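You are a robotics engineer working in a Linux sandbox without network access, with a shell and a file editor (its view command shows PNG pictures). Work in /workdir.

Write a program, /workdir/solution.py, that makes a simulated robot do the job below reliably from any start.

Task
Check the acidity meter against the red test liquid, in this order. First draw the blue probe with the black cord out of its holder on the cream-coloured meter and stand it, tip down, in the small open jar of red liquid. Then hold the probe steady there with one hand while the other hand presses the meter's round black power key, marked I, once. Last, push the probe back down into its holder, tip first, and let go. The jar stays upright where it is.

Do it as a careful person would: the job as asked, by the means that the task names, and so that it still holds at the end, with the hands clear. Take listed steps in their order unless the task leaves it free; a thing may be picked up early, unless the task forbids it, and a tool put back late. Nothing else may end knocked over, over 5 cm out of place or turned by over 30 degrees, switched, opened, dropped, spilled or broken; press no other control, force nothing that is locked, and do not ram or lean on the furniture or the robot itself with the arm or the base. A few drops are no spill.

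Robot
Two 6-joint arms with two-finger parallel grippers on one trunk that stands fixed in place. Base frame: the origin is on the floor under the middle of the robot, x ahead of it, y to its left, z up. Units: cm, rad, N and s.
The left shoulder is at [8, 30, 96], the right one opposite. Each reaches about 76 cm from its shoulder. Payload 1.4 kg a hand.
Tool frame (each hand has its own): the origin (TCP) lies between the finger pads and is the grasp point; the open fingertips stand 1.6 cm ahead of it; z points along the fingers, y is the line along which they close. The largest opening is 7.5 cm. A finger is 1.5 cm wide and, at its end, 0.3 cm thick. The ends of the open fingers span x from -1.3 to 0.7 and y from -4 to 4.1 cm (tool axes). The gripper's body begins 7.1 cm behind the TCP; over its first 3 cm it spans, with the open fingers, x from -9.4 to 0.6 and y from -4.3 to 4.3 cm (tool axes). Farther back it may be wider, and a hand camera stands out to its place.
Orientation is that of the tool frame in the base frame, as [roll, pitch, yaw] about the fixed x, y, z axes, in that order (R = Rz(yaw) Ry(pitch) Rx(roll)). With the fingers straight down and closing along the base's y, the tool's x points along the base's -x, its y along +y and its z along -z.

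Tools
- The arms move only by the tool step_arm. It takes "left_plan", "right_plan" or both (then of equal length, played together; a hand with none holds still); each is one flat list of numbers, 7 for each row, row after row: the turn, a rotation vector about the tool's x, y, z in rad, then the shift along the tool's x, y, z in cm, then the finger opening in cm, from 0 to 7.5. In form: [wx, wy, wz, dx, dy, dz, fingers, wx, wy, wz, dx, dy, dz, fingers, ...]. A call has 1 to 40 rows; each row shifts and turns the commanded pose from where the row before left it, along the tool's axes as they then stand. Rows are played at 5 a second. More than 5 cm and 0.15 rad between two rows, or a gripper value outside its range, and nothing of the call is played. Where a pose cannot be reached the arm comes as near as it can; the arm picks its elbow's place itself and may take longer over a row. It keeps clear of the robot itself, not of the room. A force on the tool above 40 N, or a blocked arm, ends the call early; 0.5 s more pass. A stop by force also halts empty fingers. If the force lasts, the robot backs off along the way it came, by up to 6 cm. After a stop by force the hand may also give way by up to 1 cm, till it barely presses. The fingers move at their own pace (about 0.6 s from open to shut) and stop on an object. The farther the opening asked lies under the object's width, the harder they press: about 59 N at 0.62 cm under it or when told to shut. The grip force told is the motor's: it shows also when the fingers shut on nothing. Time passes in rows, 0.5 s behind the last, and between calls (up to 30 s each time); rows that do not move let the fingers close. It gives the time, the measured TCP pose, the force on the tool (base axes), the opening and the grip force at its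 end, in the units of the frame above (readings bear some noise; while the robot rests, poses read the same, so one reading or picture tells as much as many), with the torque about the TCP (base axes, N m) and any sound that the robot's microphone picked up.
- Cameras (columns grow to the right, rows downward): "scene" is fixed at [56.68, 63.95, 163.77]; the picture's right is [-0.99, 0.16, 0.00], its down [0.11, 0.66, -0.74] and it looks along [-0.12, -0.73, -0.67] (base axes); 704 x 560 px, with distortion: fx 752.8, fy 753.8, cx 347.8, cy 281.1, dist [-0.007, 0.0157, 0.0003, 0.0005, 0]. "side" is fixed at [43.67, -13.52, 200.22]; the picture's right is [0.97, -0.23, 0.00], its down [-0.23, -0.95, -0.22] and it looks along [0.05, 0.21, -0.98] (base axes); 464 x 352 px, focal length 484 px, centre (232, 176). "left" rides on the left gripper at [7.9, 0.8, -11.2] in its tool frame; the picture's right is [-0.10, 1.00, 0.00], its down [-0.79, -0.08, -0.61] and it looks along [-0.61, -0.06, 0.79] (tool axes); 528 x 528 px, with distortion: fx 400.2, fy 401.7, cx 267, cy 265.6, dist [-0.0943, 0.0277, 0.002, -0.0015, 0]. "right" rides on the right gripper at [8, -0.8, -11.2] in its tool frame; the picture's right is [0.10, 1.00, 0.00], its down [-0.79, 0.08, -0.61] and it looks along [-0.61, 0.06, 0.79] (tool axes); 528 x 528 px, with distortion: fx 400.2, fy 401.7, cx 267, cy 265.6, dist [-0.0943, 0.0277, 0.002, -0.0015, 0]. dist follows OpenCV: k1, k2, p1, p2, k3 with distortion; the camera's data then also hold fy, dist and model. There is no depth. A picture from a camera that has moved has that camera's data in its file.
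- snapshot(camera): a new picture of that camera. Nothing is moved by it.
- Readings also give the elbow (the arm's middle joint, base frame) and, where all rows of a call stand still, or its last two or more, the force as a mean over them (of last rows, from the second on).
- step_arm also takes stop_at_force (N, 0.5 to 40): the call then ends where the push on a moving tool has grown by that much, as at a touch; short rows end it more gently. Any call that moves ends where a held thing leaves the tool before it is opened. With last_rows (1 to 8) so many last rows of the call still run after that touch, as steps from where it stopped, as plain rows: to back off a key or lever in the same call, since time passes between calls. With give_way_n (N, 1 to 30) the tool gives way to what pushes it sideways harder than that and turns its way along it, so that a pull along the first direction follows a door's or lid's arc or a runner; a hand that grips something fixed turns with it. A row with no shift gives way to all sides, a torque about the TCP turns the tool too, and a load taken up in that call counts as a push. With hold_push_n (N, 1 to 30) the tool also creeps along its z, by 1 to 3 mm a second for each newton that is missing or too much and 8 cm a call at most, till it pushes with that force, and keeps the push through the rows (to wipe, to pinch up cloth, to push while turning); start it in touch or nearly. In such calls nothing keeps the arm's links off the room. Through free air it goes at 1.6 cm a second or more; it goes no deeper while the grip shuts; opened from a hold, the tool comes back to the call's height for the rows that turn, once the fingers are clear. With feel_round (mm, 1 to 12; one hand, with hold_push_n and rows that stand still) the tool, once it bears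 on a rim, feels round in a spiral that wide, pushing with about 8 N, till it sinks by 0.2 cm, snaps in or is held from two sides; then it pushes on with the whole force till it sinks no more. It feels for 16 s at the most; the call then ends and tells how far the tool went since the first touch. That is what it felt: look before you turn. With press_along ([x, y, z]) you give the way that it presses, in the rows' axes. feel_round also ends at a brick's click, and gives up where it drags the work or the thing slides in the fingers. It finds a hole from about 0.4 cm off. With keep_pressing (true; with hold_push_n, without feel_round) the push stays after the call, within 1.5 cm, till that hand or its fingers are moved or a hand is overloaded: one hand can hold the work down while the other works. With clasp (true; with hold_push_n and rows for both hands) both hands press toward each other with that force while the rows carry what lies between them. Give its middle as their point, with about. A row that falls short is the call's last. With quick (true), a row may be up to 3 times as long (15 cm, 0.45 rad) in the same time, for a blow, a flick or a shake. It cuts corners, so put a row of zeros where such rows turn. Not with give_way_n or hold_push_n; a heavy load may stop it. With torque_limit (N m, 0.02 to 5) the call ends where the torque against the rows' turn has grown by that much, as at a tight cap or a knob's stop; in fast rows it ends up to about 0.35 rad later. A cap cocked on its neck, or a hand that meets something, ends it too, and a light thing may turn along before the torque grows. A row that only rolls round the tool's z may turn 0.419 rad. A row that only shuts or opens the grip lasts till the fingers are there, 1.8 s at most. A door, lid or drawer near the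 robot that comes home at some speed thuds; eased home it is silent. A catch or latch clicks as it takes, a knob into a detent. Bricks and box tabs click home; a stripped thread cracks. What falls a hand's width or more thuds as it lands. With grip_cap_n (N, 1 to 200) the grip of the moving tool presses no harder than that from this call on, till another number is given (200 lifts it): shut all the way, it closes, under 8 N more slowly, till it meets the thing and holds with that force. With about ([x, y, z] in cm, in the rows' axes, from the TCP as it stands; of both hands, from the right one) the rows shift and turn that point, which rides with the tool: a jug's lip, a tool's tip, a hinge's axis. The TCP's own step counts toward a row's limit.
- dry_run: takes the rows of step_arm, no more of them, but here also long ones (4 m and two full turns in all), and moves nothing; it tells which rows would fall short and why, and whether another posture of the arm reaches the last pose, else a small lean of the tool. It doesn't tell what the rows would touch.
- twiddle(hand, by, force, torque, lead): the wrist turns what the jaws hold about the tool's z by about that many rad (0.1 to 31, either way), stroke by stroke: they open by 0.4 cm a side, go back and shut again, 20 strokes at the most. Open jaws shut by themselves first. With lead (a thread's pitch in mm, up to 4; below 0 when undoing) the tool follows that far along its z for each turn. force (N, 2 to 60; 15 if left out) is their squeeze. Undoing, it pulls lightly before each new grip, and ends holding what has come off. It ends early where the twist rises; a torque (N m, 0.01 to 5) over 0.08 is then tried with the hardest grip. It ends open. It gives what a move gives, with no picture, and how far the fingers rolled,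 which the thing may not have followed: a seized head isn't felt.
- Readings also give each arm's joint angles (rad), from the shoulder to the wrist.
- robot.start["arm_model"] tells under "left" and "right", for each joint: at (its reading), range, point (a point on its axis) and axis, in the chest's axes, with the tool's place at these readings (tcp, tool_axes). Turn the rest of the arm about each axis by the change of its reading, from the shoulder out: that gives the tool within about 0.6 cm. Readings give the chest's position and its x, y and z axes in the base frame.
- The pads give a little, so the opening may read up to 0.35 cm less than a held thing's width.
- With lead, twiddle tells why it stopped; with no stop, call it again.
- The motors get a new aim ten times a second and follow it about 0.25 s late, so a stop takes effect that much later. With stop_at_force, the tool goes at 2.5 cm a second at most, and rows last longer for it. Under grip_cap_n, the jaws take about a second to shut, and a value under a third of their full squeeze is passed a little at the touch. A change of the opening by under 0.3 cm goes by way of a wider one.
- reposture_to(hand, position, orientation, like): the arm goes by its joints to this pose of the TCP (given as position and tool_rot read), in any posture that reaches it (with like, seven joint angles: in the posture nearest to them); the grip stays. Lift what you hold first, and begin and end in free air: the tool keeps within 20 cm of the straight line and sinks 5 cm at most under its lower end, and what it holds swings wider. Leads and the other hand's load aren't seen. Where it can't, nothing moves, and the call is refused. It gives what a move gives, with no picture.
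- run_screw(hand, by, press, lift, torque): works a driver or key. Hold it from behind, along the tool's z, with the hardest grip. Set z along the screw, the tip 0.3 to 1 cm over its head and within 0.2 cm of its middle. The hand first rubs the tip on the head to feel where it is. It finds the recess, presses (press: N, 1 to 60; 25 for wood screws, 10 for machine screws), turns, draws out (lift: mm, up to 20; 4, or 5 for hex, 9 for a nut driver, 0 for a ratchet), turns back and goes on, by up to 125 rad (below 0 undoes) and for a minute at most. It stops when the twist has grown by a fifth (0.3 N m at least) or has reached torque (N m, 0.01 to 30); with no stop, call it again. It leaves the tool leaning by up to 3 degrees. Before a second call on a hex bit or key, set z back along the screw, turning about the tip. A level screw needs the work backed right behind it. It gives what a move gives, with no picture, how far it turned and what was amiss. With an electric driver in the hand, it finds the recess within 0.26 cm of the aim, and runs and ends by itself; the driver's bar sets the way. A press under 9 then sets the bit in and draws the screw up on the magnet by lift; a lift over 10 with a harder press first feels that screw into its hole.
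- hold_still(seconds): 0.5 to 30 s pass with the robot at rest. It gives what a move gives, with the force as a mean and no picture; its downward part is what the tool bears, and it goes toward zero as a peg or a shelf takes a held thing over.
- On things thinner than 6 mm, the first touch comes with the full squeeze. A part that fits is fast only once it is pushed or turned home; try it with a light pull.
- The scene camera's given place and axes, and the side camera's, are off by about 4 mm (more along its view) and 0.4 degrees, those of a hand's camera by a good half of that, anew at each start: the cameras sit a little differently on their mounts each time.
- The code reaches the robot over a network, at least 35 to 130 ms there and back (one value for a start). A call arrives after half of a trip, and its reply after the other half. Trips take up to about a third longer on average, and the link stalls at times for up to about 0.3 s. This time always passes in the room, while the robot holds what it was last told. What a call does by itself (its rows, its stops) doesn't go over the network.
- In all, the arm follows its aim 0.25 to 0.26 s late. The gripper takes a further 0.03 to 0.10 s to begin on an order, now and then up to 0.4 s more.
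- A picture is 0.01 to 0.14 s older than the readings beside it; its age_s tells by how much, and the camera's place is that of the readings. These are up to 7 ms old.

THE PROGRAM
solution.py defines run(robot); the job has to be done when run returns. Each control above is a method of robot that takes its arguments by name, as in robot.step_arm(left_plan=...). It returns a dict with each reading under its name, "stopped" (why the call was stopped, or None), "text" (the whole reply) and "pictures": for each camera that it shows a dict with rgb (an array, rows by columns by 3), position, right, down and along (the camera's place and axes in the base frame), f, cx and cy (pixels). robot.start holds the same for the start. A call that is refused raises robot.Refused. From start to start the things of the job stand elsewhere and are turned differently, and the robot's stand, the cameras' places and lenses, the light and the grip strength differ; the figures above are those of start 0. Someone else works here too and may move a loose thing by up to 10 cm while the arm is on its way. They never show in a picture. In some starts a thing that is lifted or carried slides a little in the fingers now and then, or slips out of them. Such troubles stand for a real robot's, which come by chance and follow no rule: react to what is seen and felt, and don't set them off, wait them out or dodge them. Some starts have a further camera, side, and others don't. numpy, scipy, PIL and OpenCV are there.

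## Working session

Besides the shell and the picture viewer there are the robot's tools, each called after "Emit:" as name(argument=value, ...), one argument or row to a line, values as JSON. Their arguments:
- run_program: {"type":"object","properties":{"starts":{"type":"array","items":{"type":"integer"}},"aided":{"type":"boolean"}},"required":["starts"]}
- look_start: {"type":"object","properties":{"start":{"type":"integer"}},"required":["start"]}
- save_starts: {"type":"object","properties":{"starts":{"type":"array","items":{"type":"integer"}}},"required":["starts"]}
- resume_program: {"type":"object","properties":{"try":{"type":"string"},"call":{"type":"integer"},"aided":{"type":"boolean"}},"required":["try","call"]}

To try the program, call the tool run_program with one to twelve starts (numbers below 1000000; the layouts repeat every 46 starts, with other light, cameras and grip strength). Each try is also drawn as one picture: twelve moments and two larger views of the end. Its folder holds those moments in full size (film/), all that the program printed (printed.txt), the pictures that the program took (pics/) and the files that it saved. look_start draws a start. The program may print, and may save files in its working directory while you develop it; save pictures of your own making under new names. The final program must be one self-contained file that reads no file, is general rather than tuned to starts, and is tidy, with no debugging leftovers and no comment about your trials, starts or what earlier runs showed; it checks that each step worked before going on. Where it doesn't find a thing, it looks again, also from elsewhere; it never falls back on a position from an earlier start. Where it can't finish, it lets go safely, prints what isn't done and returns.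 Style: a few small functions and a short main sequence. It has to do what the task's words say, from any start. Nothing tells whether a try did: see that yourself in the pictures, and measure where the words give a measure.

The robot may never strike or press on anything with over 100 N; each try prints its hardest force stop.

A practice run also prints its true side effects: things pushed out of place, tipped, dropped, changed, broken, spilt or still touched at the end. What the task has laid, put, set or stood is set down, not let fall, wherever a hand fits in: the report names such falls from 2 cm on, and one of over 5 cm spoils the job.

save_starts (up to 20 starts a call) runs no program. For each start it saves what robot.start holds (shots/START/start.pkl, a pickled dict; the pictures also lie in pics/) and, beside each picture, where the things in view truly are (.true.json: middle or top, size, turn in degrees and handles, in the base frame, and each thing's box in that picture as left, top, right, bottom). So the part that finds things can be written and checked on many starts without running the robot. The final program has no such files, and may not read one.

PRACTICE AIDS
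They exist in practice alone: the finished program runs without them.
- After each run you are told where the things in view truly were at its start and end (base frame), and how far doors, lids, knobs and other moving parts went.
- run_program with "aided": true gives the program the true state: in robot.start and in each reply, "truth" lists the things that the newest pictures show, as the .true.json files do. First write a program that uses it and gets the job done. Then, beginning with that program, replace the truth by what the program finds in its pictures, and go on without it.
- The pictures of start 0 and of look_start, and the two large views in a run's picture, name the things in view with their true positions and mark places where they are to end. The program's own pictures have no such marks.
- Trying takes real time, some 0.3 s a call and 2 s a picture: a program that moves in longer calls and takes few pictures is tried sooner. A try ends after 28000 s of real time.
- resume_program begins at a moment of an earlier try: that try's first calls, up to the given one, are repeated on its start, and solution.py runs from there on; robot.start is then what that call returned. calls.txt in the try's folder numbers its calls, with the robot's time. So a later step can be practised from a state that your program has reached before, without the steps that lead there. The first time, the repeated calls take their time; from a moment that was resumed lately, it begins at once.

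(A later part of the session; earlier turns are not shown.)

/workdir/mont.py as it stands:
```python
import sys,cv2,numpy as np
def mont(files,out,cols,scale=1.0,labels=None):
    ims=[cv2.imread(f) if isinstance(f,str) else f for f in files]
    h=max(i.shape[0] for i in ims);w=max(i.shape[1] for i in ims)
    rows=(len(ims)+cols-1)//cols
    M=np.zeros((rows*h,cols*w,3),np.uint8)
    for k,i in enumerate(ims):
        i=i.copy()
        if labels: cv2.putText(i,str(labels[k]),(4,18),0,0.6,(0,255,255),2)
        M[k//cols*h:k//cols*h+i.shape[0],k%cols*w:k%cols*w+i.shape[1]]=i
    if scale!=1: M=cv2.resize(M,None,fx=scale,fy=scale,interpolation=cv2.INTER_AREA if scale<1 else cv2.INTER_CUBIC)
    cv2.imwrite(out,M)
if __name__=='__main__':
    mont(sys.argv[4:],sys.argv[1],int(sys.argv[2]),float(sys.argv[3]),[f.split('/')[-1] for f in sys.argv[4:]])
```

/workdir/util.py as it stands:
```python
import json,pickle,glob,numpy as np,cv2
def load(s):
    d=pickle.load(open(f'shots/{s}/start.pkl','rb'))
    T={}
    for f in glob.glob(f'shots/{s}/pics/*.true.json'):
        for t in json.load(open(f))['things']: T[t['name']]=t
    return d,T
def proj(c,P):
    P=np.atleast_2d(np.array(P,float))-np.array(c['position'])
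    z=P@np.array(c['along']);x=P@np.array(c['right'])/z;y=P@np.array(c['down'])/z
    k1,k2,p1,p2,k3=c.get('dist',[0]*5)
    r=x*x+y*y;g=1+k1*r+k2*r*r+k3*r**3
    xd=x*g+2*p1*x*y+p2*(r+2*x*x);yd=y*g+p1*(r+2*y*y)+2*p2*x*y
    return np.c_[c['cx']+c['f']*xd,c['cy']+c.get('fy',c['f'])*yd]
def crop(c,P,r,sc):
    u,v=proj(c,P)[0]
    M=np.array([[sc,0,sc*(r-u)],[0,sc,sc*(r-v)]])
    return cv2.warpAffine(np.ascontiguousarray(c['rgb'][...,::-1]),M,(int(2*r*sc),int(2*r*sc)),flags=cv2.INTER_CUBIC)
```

```bash
cd /workdir; cat > base.py <<'E'
import numpy as np, pickle
from scipy.spatial.transform import Rotation as Rot
np.set_printoptions(precision=2,suppress=True,linewidth=160)
SIDE={'left':1,'right':-1}
LO=np.array([-2.5,-1.536,0.035,-1.536,-1.536,-2.06]);HI=np.array([2.5,2.06,3.054,1.536,1.536,2.06])
def orient(yaw,pitch,roll=0):
    return Rot.from_euler('ZYZ',[yaw,90+pitch,roll],degrees=True).as_matrix()
def fk(h,q):
    A=Rot.from_euler('z',q[0]).as_matrix();Y=lambda a:A@Rot.from_euler('y',a).as_matrix()
    sh=np.array([6,30*SIDE[h],96])+A@[2,0,0]
    el=sh+Y(q[1])@[0,0,26.4];wr=el+Y(q[1]+q[2])@[-6,0,24.5]
    B=Y(q[1]+q[2]+q[3]);w=wr+B@[0,0,7.4]
    R=B@Rot.from_euler('XZ',[q[4],q[5]]).as_matrix()
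    return w+R@[4.4,0,16.63],R
def ik(h,p,R):
    w=p-R@[4.4,0,16.63]-[6,30*SIDE[h],96]
    q0=np.arctan2(w[1],w[0]);A=Rot.from_euler('z',q0).as_matrix()
    s,q4,q5=Rot.from_matrix(A.T@R).as_euler('YXZ')
    if s<-1.5:s+=2*np.pi
    r=np.hypot(w[0],w[1])-2-7.4*np.sin(s);z=w[2]-7.4*np.cos(s)
    L=np.hypot(6,24.5);c=(r*r+z*z-26.4**2-L*L)/(2*26.4*L)
    if abs(c)>1: return None
    b=np.arccos(c);q1=np.arctan2(r,z)-np.arctan2(L*np.sin(b),26.4+L*c);q2=b+np.arctan2(6,24.5)
    q=np.array([q0,q1,q2,s-q1-q2,q4,q5])
    return q if (q>=LO).all() and (q<=HI).all() else None
class Rig:
    def __init__(s,robot):
        s.r=robot;s.last=robot.start;s.log=[]
        s.cmd={h:s.pose(h) for h in('left','right')};s.op={h:7.5 for h in SIDE}
    def pose(s,h):
        return np.array(s.last[h+'_position']),Rot.from_euler('xyz',s.last[h+'_tool_rot']).as_matrix()
    def go(s,h,p,R=None,op=None,step=3,still=1,**kw):
        p=np.array(p,float);p0,R0=s.cmd[h];R=R0 if R is None else R
        op=s.op[h] if op is None else op
        qa,qb=ik(h,p0,R0),ik(h,p,R)
        assert qa is not None and qb is not None,(qa,qb,p)
        n=int(max(np.linalg.norm(p-p0)/step,Rot.from_matrix(R0.T@R).magnitude()/.1))+1
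        rows=[];pk,Rk=p0,R0
        for k in range(1,n+1):
            a,B=fk(h,qa+(qb-qa)*k/n)
            rows+=[*Rot.from_matrix(Rk.T@B).as_rotvec(),*(Rk.T@(a-pk)),op];pk,Rk=a,B
        s.last=s.r.step_arm(**{h+'_plan':[float(x) for x in rows]+[0,0,0,0,0,0,op]*still},**kw)
        s.cmd[h]=(p,R);s.op[h]=op
        m,Rm=s.pose(h)
        print(h,'cmd',p,'err',m-p,'rot',np.degrees(Rot.from_matrix(Rm@R.T).as_rotvec()),'F',s.last[h+'_contact_force'],'op',s.last[h+'_opening'],s.last['stopped'],s.last['time_s'],[l for l in s.last['text'].split('\n') if 'reach' in l])
        if s.last['stopped'] or 'out of reach' in s.last['text']: s.cmd[h]=(m,Rm)
        return s.last
    def snap(s,cam,tag=''):
        r=s.r.snapshot(camera=cam)
        s.log.append(dict(tag=tag,cam=cam,pic=r['pictures'][cam],read={k:v for k,v in s.last.items() if k not in('pictures','text')},truth=r.get('truth')))
        return r
    def save(s): pickle.dump(s.log,open('log.pkl','wb'))
E
python3 -c "
from base import *;from util import *
d,T=load(0)
class R: start=d
g=Rig(R)
for h in SIDE:
    q=ik(h,*g.pose(h));print(q,d[h+'_joint angles'],fk(h,q)[0])
print(ik('right',np.array([52,-14,113]),orient(20,50)))
print(ik('right',np.array([56,-12,113]),orient(20,40)))
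print(ik('left',np.array([52,18,114]),orient(-50,45)))
print(ik('left',np.array([52,16,112]),orient(-70,35)))
print(ik('left',np.array([58,14,108]),orient(-60,35)))
"
cat base.py > solution.py; cat >> solution.py <<'E'
def run(robot):
    g=Rig(robot)
    g.go('right',[30,-35,112],orient(0,60))
    g.go('right',[52,-14,113],orient(20,50));g.snap('right')
    g.go('right',[56,-12,113],orient(20,40));g.snap('right')
    g.go('left',[35,30,116],orient(0,60))
    g.go('left',[52,18,114],orient(-50,45));g.snap('left');g.snap('scene')
    g.go('right',[60,-6,106],orient(23,15));g.snap('right');g.snap('left');g.snap('scene');g.snap('side')
    g.go('left',[52,16,112],orient(-70,35));g.snap('left')
    g.go('left',[58,14,108],orient(-60,35));g.snap('left')
    for d in [.1,.2,.3,.4,.5,.6,.4,.2,0,-.2,-.4]:
        g.go('right',np.array([60,-6,106])+d,still=2)
    g.save()
E
```

```text
[ 0.01  0.08  1.53  1.53 -0.01  0.  ] [-0.005, 0.084, 0.0, 1.525, 1.529, 1.576, -0.005] [ 30.6   30.25 103.3 ]
[-0.63  0.02  1.58  1.53 -0.   -0.64] [-0.632, 0.023, 0.0, 1.585, 1.527, 1.569, -0.635] [ 23.78 -46.24 103.44]
[ 0.33  0.7   0.32  1.43 -0.01 -0.01]
[ 0.34  0.58  0.66  1.03 -0.   -0.  ]
None
[-0.08  0.64  0.57  1.39  0.84  0.89]
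[-0.14  0.71  0.67  1.05  0.7   0.64]
```

```bash
cd /workdir; sed -i 's/\[52,18,114\],orient(-50,45)/[52,18,112],orient(-50,40)/' solution.py; python3 -c "
from base import *
print(ik('left',np.array([52,18,112]),orient(-50,40)),ik('left',np.array([35,30,116]),orient(0,60)),ik('right',np.array([30,-35,112]),orient(0,60)))"
```

```text
[-0.11  0.41  0.93  1.09  0.56  0.55] [ 0.   -0.01  1.1   1.53  0.    0.  ] [-0.25 -0.26  1.5   1.39 -0.12 -0.22]
```

Emit:
run_program(
  starts=[0],
)

```text
start 0: the program ran to its end; ended at 29 s after 29 calls; force stops 0; side effects: none; picture: runs/005_start0/film.png
truly, at the start (base frame, cm): meter probe middle [68.5, -2.4, 98.5], turned -90.0 degrees; red buffer jar middle [52.9, 13.9, 93.7], turned -135.0 degrees; meter power key middle [64.5, -7.5, 93.4], slid to -0.0 (shut 0.0, open 0.2); probe holder top [68.5, -2.4, 90.9], turned -90.0 degrees; tube clamp lever middle [37.4, -58.5, 101.0], turned to -0.0 degrees (shut 0.0, open 70.0); yellow screw cap middle [47.0, 40.0, 97.1], turned -90.0 degrees; red screw cap middle [42.0, 19.0, 90.7], turned -90.0 degrees; tube connector middle [34.7, -57.9, 90.7], turned -52.0 degrees; yellow buffer jar middle [47.0, 40.0, 93.7], turned -90.0 degrees; white screw cap middle [45.0, 50.0, 97.1], turned -90.0 degrees; sample jar middle [45.0, 50.0, 93.7], turned -90.0 degrees; peristaltic pump middle [46.4, -62.0, 98.2], turned -73.0 degrees; feed tube middle [32.4, -72.0, 94.7]; green test lead middle [53.6, -46.7, 109.5]; thumb nut middle [59.5, 30.0, 93.3], turned -90.0 degrees; flow cell middle [40.1, -69.7, 114.3], turned -90.0 degrees
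truly, at the end (base frame, cm): meter probe middle [68.5, -2.4, 98.5], turned -90.0 degrees; red buffer jar middle [52.9, 13.9, 93.7], turned -135.0 degrees; meter power key middle [64.5, -7.5, 93.4], slid to -0.0 (shut 0.0, open 0.2); probe holder top [68.5, -2.4, 90.9], turned -90.0 degrees; calibration key middle [64.5, -12.5, 93.4], slid to -0.0 (shut 0.0, open 0.2); acidity meter middle [68.5, -8.0, 94.0], turned -90.0 degrees; thumb nut middle [59.5, 22.0, 93.3], turned -90.0 degrees; thumb nut middle [67.5, 22.0, 93.3], turned -90.0 degrees; supply power switch middle [59.8, -23.8, 93.5], turned to -12.0 degrees (shut -12.0, open 12.0); cell window frame middle [63.5, 26.0, 92.4], turned -90.0 degrees; stained titanium electrode middle [61.6, 26.0, 92.2], turned -90.0 degrees; thumb nut middle [59.5, 30.0, 93.3], turned -90.0 degrees; spare cell block middle [63.5, 26.0, 91.9], turned -90.0 degrees; stir bar middle [72.0, 13.5, 90.8], turned -30.0 degrees; parts tray middle [72.0, 12.5, 91.1], turned -86.0 degrees; red screw cap middle [42.0, 19.0, 90.7], turned -90.0 degrees
truly, parts that move: meter power key slides from 0 (shut) to 2 (open) mm: -0 at the start, -0 to -0 on the way, -0 at the end; tube clamp lever turns from 0 (shut) to 70 (open) degrees: -0 at the start, -0 to -0 on the way, -0 at the end; current knob turns from 0 (shut) to 270 (open) degrees: 0 at the start, 0 to 0 on the way, 0 at the end; supply power switch turns from -12 (shut) to 12 (open) degrees: -12 at the start, -12 to -12 on the way, -12 at the end; calibration key slides from 0 (shut) to 2 (open) mm: -0 at the start, -0 to -0 on the way, -0 at the end; output key slides from 0 (shut) to 2 (open) mm: -0 at the start, -0 to -0 on the way, -0 at the end; dial turns from 0 (shut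) to 355 (open) degrees: 0 at the start, 0 to 0 on the way, 0 at the end
right cmd [ 30. -35. 112.] err [-0.08 -0.11 -0.42] rot [-0.03  1.07 -0.34] F [1.3, -2.5, -0.4] op 7.5 None 2.0 []
right cmd [ 52. -14. 113.] err [-0.28 -0.03  0.41] rot [ 0.4  -0.39  0.18] F [-3.8, -1.1, -4.2] op 7.5 None 5.0 []
right cmd [ 56. -12. 113.] err [ 0.06 -0.13 -0.73] rot [-0.63  1.33  0.16] F [3.0, 0.8, 1.6] op 7.5 None 6.2 []
left cmd [ 35.  30. 116.] err [ 0.24  0.19 -0.32] rot [-0.13  0.89 -0.05] F [-0.6, -0.5, -3.3] op 7.5 None 8.2 []
left cmd [ 52.  18. 112.] err [-0.33  0.25  0.12] rot [0.31 0.23 0.6 ] F [-5.1, 0.9, -3.3] op 7.5 None 11.0 []
right cmd [ 60.  -6. 106.] err [ 0.35 -0.08 -0.76] rot [-0.33  0.73 -0.19] F [5.6, 2.6, 0.9] op 7.5 None 12.9 []
left cmd [ 52.  16. 112.] err [-0.05 -0.05  0.28] rot [ 0.17 -0.48  0.11] F [-1.6, -0.6, -0.6] op 7.5 None 14.7 []
left cmd [ 58.  14. 108.] err [-0.41  0.02  0.5 ] rot [-0.05 -0.5  -0.23] F [-5.5, 0.1, -3.3] op 7.5 None 16.1 []
right cmd [ 60.1  -5.9 106.1] err [ 0.24 -0.11 -0.86] rot [-0.33  0.73 -0.19] F [4.6, 1.8, 0.6] op 7.5 None 17.4 []
right cmd [ 60.2  -5.8 106.2] err [ 0.14 -0.21 -0.95] rot [-0.3   0.74 -0.07] F [0.4, -0.9, -1.6] op 7.5 None 18.5 []
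right cmd [ 60.3  -5.7 106.3] err [ 0.06 -0.19 -0.74] rot [-0.27  0.57 -0.08] F [-1.2, -1.2, -2.3] op 7.5 None 19.7 []
right cmd [ 60.4  -5.6 106.4] err [ 0.06 -0.24 -0.5 ] rot [-0.12  0.26 -0.02] F [-1.8, -1.7, -1.1] op 7.5 None 20.8 []
right cmd [ 60.5  -5.5 106.5] err [ 0.01 -0.21 -0.26] rot [ 0.02 -0.11  0.04] F [-2.9, -1.4, -1.4] op 7.5 None 22.0 []
right cmd [ 60.6  -5.4 106.6] err [-0.02 -0.21  0.08] rot [ 0.14 -0.38  0.04] F [-3.8, -2.0, -0.6] op 7.5 None 23.2 []
right cmd [ 60.4  -5.6 106.4] err [ 0.19 -0.05  0.29] rot [ 0.14 -0.38  0.04] F [1.3, 0.4, 2.2] op 7.5 None 24.3 []
right cmd [ 60.2  -5.8 106.2] err [ 0.14 -0.02 -0.52] rot [-0.25  0.52  0.04] F [3.3, 1.0, 0.7] op 7.5 None 25.5 []
right cmd [ 60.  -6. 106.] err [ 0.22  0.07 -0.74] rot [-0.36  0.72 -0.07] F [5.0, 2.2, 1.1] op 7.5 None 26.6 []
right cmd [ 59.8  -6.2 105.8] err [ 0.21  0.1  -0.74] rot [-0.41  0.82 -0.19] F [4.5, 1.9, 0.9] op 7.5 None 27.8 []
right cmd [ 59.6  -6.4 105.6] err [ 0.13  0.1  -0.75] rot [-0.38  0.83 -0.08] F [5.1, 2.1, 1.3] op 7.5 None 29.0 []
```

```bash
cd /workdir; ls runs/005_start0/pics/*.png | tail -n +5; python3 mont.py m.png 3 1 $(ls runs/005_start0/pics/*{right,left}.png | grep -v 000_ | sort); python3 mont.py m2.png 2 1.3 $(ls runs/005_start0/pics/*{scene,side}.png | grep -v 000_ | sort | tail -2)
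```

```text
runs/005_start0/pics/003_right.png
runs/005_start0/pics/006_right.png
runs/005_start0/pics/009_left.png
runs/005_start0/pics/010_scene.png
runs/005_start0/pics/012_right.png
runs/005_start0/pics/013_left.png
runs/005_start0/pics/014_scene.png
runs/005_start0/pics/015_side.png
runs/005_start0/pics/017_left.png
runs/005_start0/pics/019_left.png
```

View /workdir/m.png

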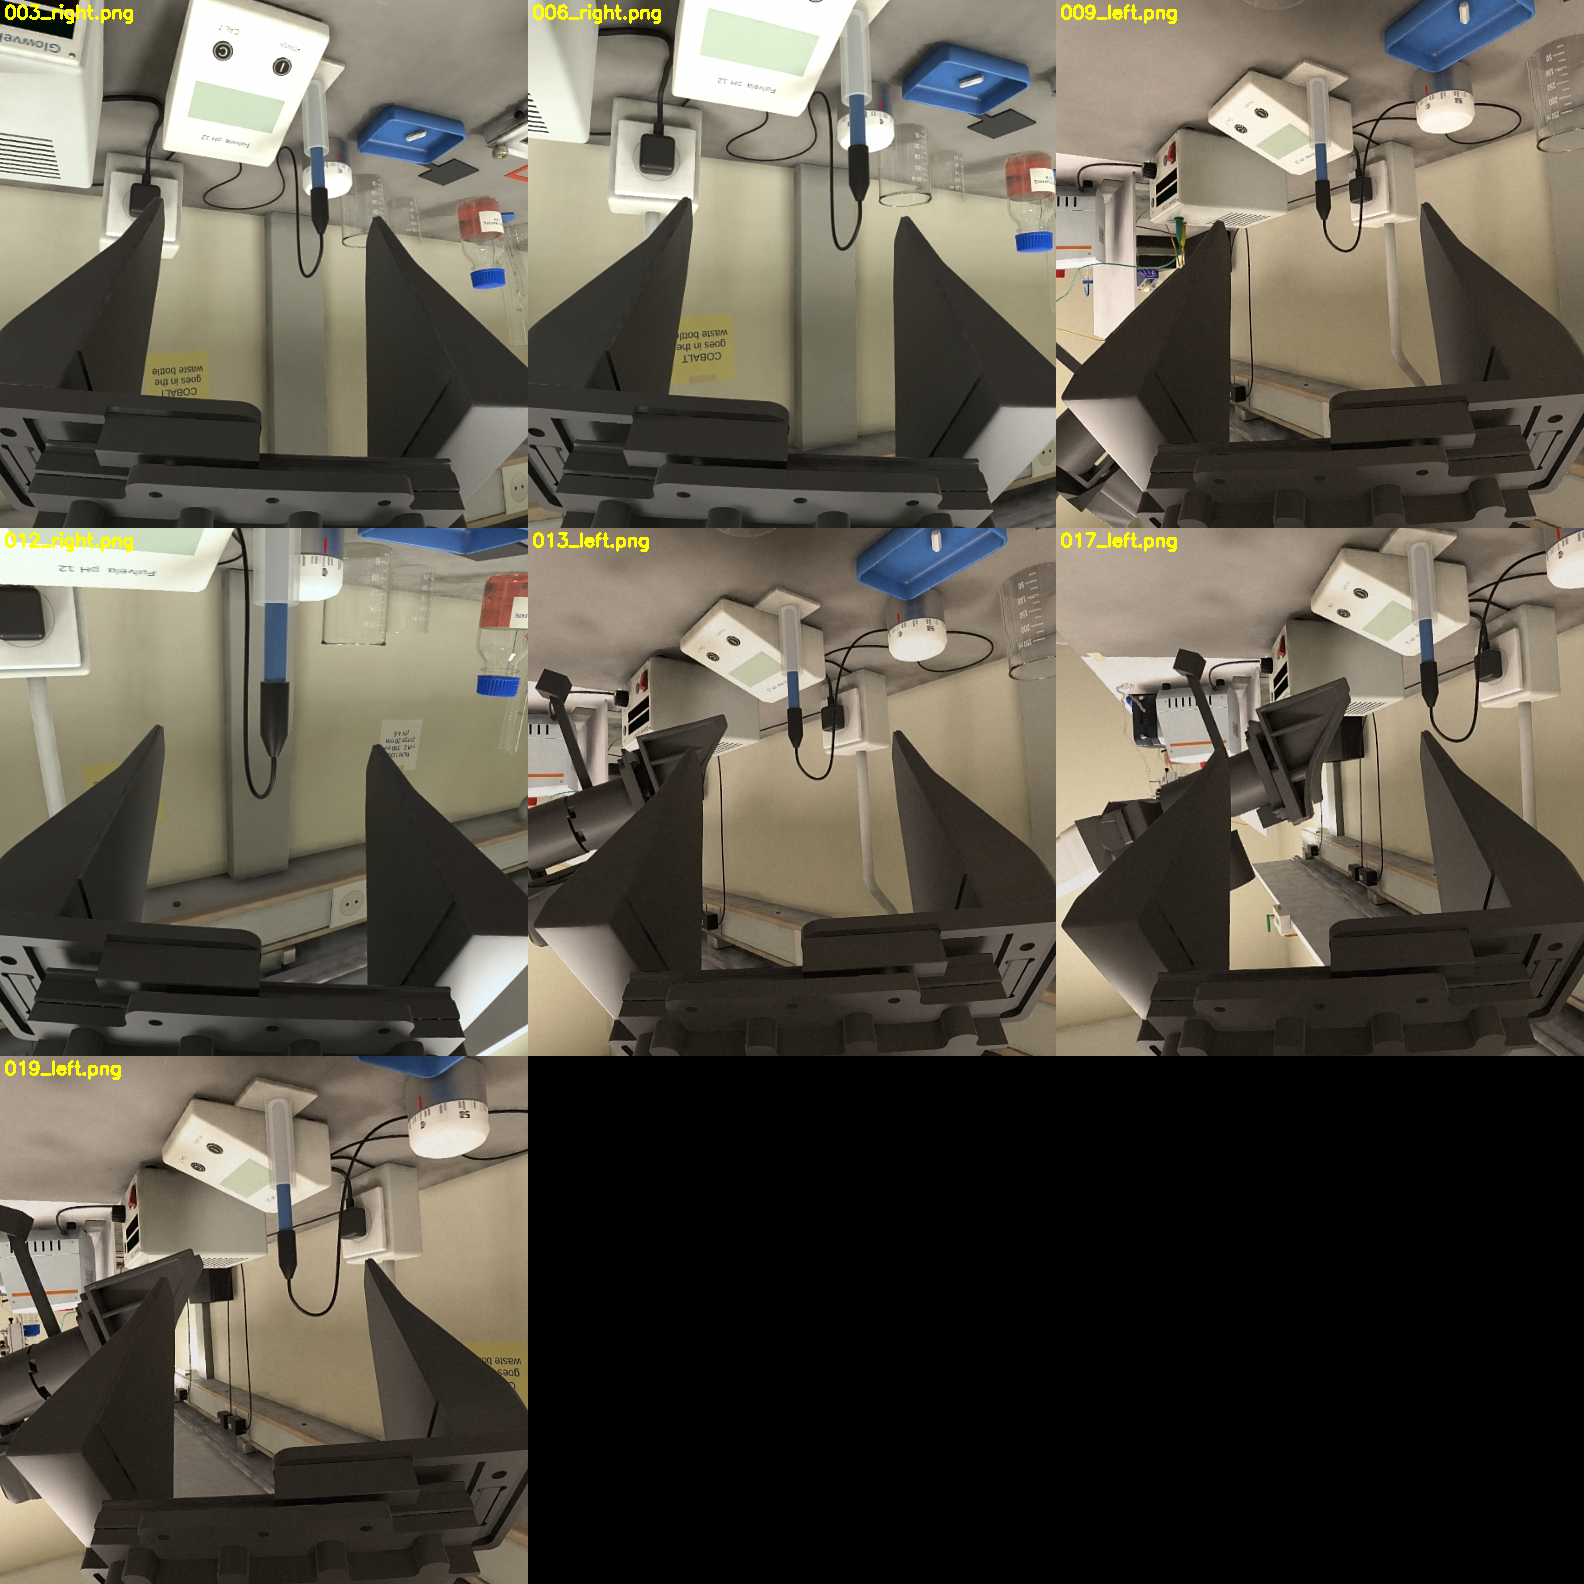

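View /workdir/m2.png

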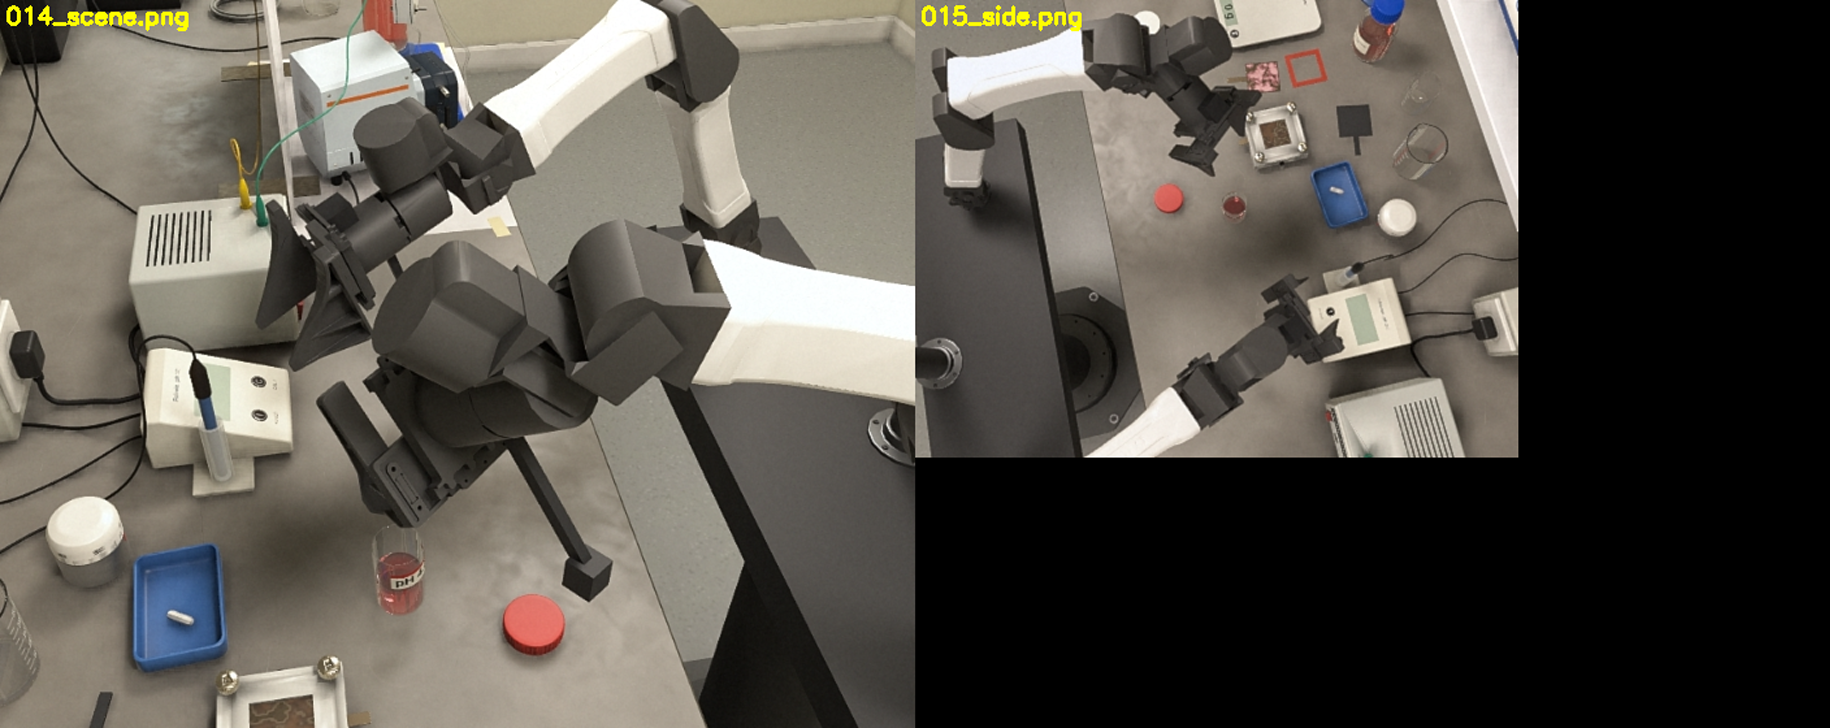

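```bash
cd /workdir; python3 -c "
from util import *
seen={}
for s in range(60):
    d,T=load(s)
    off=np.array(T['meter probe']['centre'])*[1,1,0]
    for n,t in T.items():
        if n not in seen and 'centre' in t: seen[n]=1;print(n,(np.array(t['centre'])-off).round(1),t.get('size'),t.get('yaw'),t.get('foot_top_z'))
"
python3 -c "
from mont import *
a=cv2.imread('runs/005_start0/pics/003_right.png')[0:290,130:400][::-1,::-1]
b=cv2.imread('runs/005_start0/pics/019_left.png')[0:290,140:410][::-1,::-1]
mont([a,b],'m.png',2,3.5)"
```

```text
meter probe [ 0.   0.  98.5] [1.6, 1.6, 15.0] -90.0 [91.0, 106.0]
red buffer jar [-15.6  16.3  93.7] [4.4, 4.4, 7.5] -135.0 [90.0, 97.5]
meter power key [-4.  -5.1 93.4] None None None
tube clamp lever [-31.1 -56.1 101. ] None None None
yellow screw cap [-21.5  42.4  97.1] [5.2, 5.2, 1.4] -90.0 [96.4, 97.8]
red screw cap [-26.5  21.4  90.7] [5.2, 5.2, 1.4] -90.0 [90.0, 91.4]
tube connector [-33.8 -55.5  90.7] [1.1, 1.0, 2.0] -52.0 [89.9, 91.5]
yellow buffer jar [-21.5  42.4  93.7] [4.4, 4.4, 7.5] -90.0 [90.0, 97.5]
white screw cap [-23.5  52.4  97.1] [5.2, 5.2, 1.4] -90.0 [96.4, 97.8]
sample jar [-23.5  52.4  93.7] [4.4, 4.4, 7.5] -90.0 [90.0, 97.5]
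peristaltic pump [-22.1 -59.6  98.2] [12.4, 20.5, 16.4] -73.0 [90.0, 106.4]
feed tube [-36.1 -69.6  94.7] None None None
green test lead [-14.9 -44.3 109.5] None None None
thumb nut [-9.  32.4 93.3] [1.8, 1.8, 1.4] -90.0 [92.6, 94.0]
flow cell [-28.4 -67.3 114.3] [10.5, 7.4, 14.6] -90.0 [107.0, 121.6]
pump inlet tube [-32.  -54.8  93.3] None None None
pump track shoe [-30.1 -62.1  99.5] None None None
pump direction switch [-27.2 -57.1 103.9] None None None
pump rotor [-29.8 -62.   96.2] None None None
pump speed knob [-24.7 -64.2 104.1] None None None
bench scale tare button [-7.4 50.  91.9] None None None
salt-crusted titanium electrode [-5.8 41.2 90. ] [6.2, 9.9, 0.1] -98.0 [90.0, 90.1]
tube fitting [-5.  33.4 91.2] [1.4, 0.9, 0.9] -90.0 [90.7, 91.7]
current knob [ -9.4 -30.6  93.6] None None None
output key [ -8.5 -25.   93.6] None None None
supply power switch [ -8.7 -21.4  93.5] None None None
counter zero key [ -8.5 -31.8  98.3] None None None
stained titanium electrode [-6.9 28.4 92.2] [6.2, 9.9, 0.1] -90.0 [92.1, 92.2]
green crocodile clip [-24.7 -63.  118.7] [3.8, 2.5, 3.6] -90.0 [117.0, 120.5]
spare cell block [-5.  28.4 91.9] [10.0, 10.0, 3.8] -90.0 [90.0, 93.8]
cell feed line [-29.1 -69.3 102.2] None None None
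cell window frame [-5.  28.4 92.4] [10.0, 10.0, 0.3] -90.0 [92.2, 92.5]
heat knob [-10.9  68.4  93.2] None None None
```

View /workdir/m.png

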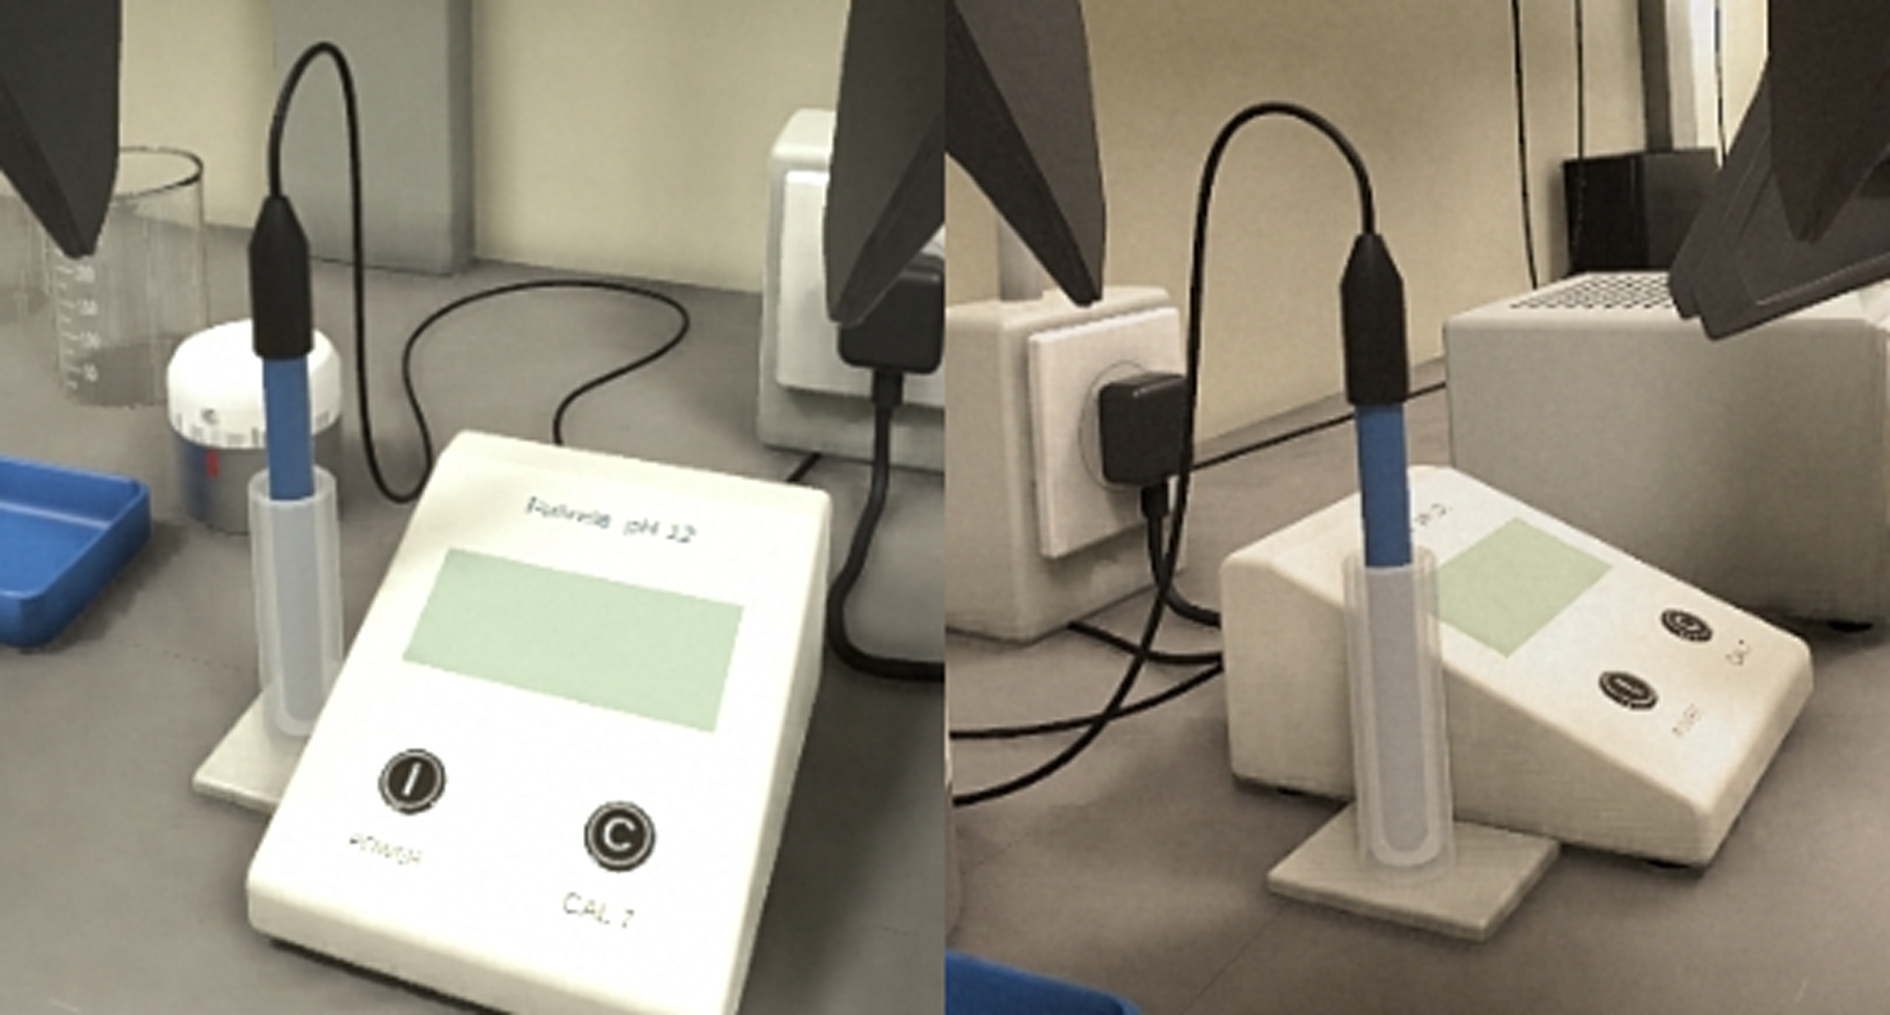

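```bash
cd /workdir; cat > ba.py <<'E'
from util import *;from base import *
from scipy.optimize import least_squares
L=pickle.load(open('runs/005_start0/log.pkl','rb'))
A,B=L[0]['pic'],L[-1]['pic']
ca=lambda X,Y:(399-((X+.5)/3.5-.5),289-((Y+.5)/3.5-.5))
cb=lambda X,Y:(409-((X-945+.5)/3.5-.5),289-((Y+.5)/3.5-.5))
oa=dict(I=(412,781),C=(619,835),TL=(451,546),TR=(745,606),BR=(715,733),BL=(402,659),top=(275,197),rim=(292,482),pfl=(192,778),cap=(282,349),fl=(250,880),cr=(440,459),bl=(462,430))
ob=dict(I=(1628,690),C=(1687,625),TR=(1517,518),BR=(1613,568),BL=(1508,658),top=(1368,235),rim=(1390,558),pfl=(1483,926),cap=(1376,397),pbl=(1268,872),fl=(1712,815),cr=(1290,565),bl=(1226,556))
O=np.array([68.5,-2.4,90])
def cam(c,x):
    R=Rot.from_rotvec(x[:3]).as_matrix();d=dict(c)
    for k in('right','down','along'):d[k]=R@c[k]
    d['position']=c['position']+x[3:6];return d
def pts(x):
    n=np.array([-np.sin(x[0]),0,np.cos(x[0])]);u=np.array([n[2],0,-n[0]]);v=np.array([0,-1.,0]);K=np.array([-4,-5.1,3.4])
    F=lambda a,b:K+a*v+b*u+x[1]*n
    return dict(I=K+.1*n,C=K+5*v+.1*n,TL=F(2.5-x[2],x[4]),TR=F(2.5+x[2],x[4]),BR=F(2.5+x[2],x[3]),BL=F(2.5-x[2],x[3]),top=[0,0,x[5]],rim=[0,0,x[6]],cap=[0,0,x[7]],pfl=x[8:11],pbl=[x[11],x[9],x[10]],fl=x[12:15],cr=x[15:18],bl=x[18:21])
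def res(x):
    P=pts(x[12:]);r=[]
    for c,o,f in((cam(A,x[:6]),oa,ca),(cam(B,x[6:12]),ob,cb)):
        for k in o:r+=list(proj(c,O+P[k])[0]-f(*o[k]))
    return np.r_[r,(x[12]-.379)*100,(x[17]-16)*3]
x0=np.r_[np.zeros(12),.379,0,4,3,6.5,16,8.5,12,-2.5,2,.5,2.5,-7,-2,2,5,-2,7,7,-2,7]
s=least_squares(res,x0);x=s.x
print(s.fun.std(),x[12:20]);print({k:np.round(v,2) for k,v in pts(x[12:]).items()})
for c,y,l,h in((A,x[:6],L[0],'right'),(B,x[6:12],L[-1],'left')):
    tcp=np.array(l['read'][h+'_position']);R=Rot.from_rotvec(y[:3]).as_matrix()
    print('rot deg',np.degrees(y[:3]),'cam shift',y[3:],'tcp shift',c['position']+y[3:]+R@(tcp-c['position'])-tcp)
E
python3 ba.py
```

```text
0.39969853469509614 [ 0.38  0.04  3.97  2.96  6.5  15.96  8.16 12.  ]
{'I': array([-4.04, -5.1 ,  3.49]), 'C': array([ -4.04, -10.1 ,   3.49]), 'TL': array([ 2.02, -3.63,  5.85]), 'TR': array([  2.02, -11.57,   5.85]), 'BR': array([ -1.27, -11.57,   4.54]), 'BL': array([-1.27, -3.63,  4.54]), 'top': array([ 0.  ,  0.  , 15.96]), 'rim': array([0.  , 0.  , 8.16]), 'cap': array([ 0.,  0., 12.]), 'pfl': array([-3.03,  1.81,  0.65]), 'pbl': array([2.81, 1.81, 0.65]), 'fl': array([-6.98, -2.28,  2.04]), 'cr': array([ 4.47, -2.29,  6.91]), 'bl': array([ 6.47, -2.17,  6.92])}
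rot deg [ 3.4   3.35 -2.51] cam shift [ 0.27  0.1  -0.07] tcp shift [ 0.29 -0.22 -0.48]
rot deg [-0.05  2.04  1.13] cam shift [-0.3   0.29 -0.08] tcp shift [-0.07  0.41 -0.29]
```

```bash
cd /workdir; cat >> base.py <<'E'
def look_pose(h,target,az,el,dist,tilt=20):
    # camera at az/el/dist from target, target 'tilt' deg above the optical axis (toward picture top)
    a,e=np.radians([az,el]);c=target+dist*np.array([-np.cos(a)*np.cos(e),-np.sin(a)*np.cos(e),np.sin(e)])
    R=orient(az,el+37.6-tilt)
    return c-R@[7.9,0.8*SIDE[h],-11.2],R
E
cat base.py > solution.py; cat >> solution.py <<'E'
def run(robot):
    g=Rig(robot)
    T={t['name']:t for t in robot.start['truth']}
    O=np.array(T['meter probe']['centre'])*[1,1,0]+[0,0,90]
    rng=np.random.default_rng(1)
    for h in SIDE:
        p,R=g.cmd[h]
        if p[2]<95: g.go(h,[p[0]-4,p[1],102],R)
        home=np.array([30,30*SIDE[h],116]),orient(0,55)
        g.go(h,*home)
        n=0
        for _ in range(3000):
            az=rng.uniform(-85,0) if h=='left' else rng.uniform(-20,45)
            p,R=look_pose(h,O+[-1,-4,5],az,rng.uniform(10,45),rng.uniform(20,42),rng.uniform(14,22))
            if ik(h,p,R) is None or p[2]<110 or p[0]>O[0]-9 or p[0]<30 or (h=='right' and p[1]<O[1]-22) or abs(p[1])>32: continue
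            g.go(h,p,R);g.snap(h,(O,ik(h,p,R)));n+=1
            if n==9:break
        g.go(h,*home)
    g.save()
E
```

```text
(no output)
```

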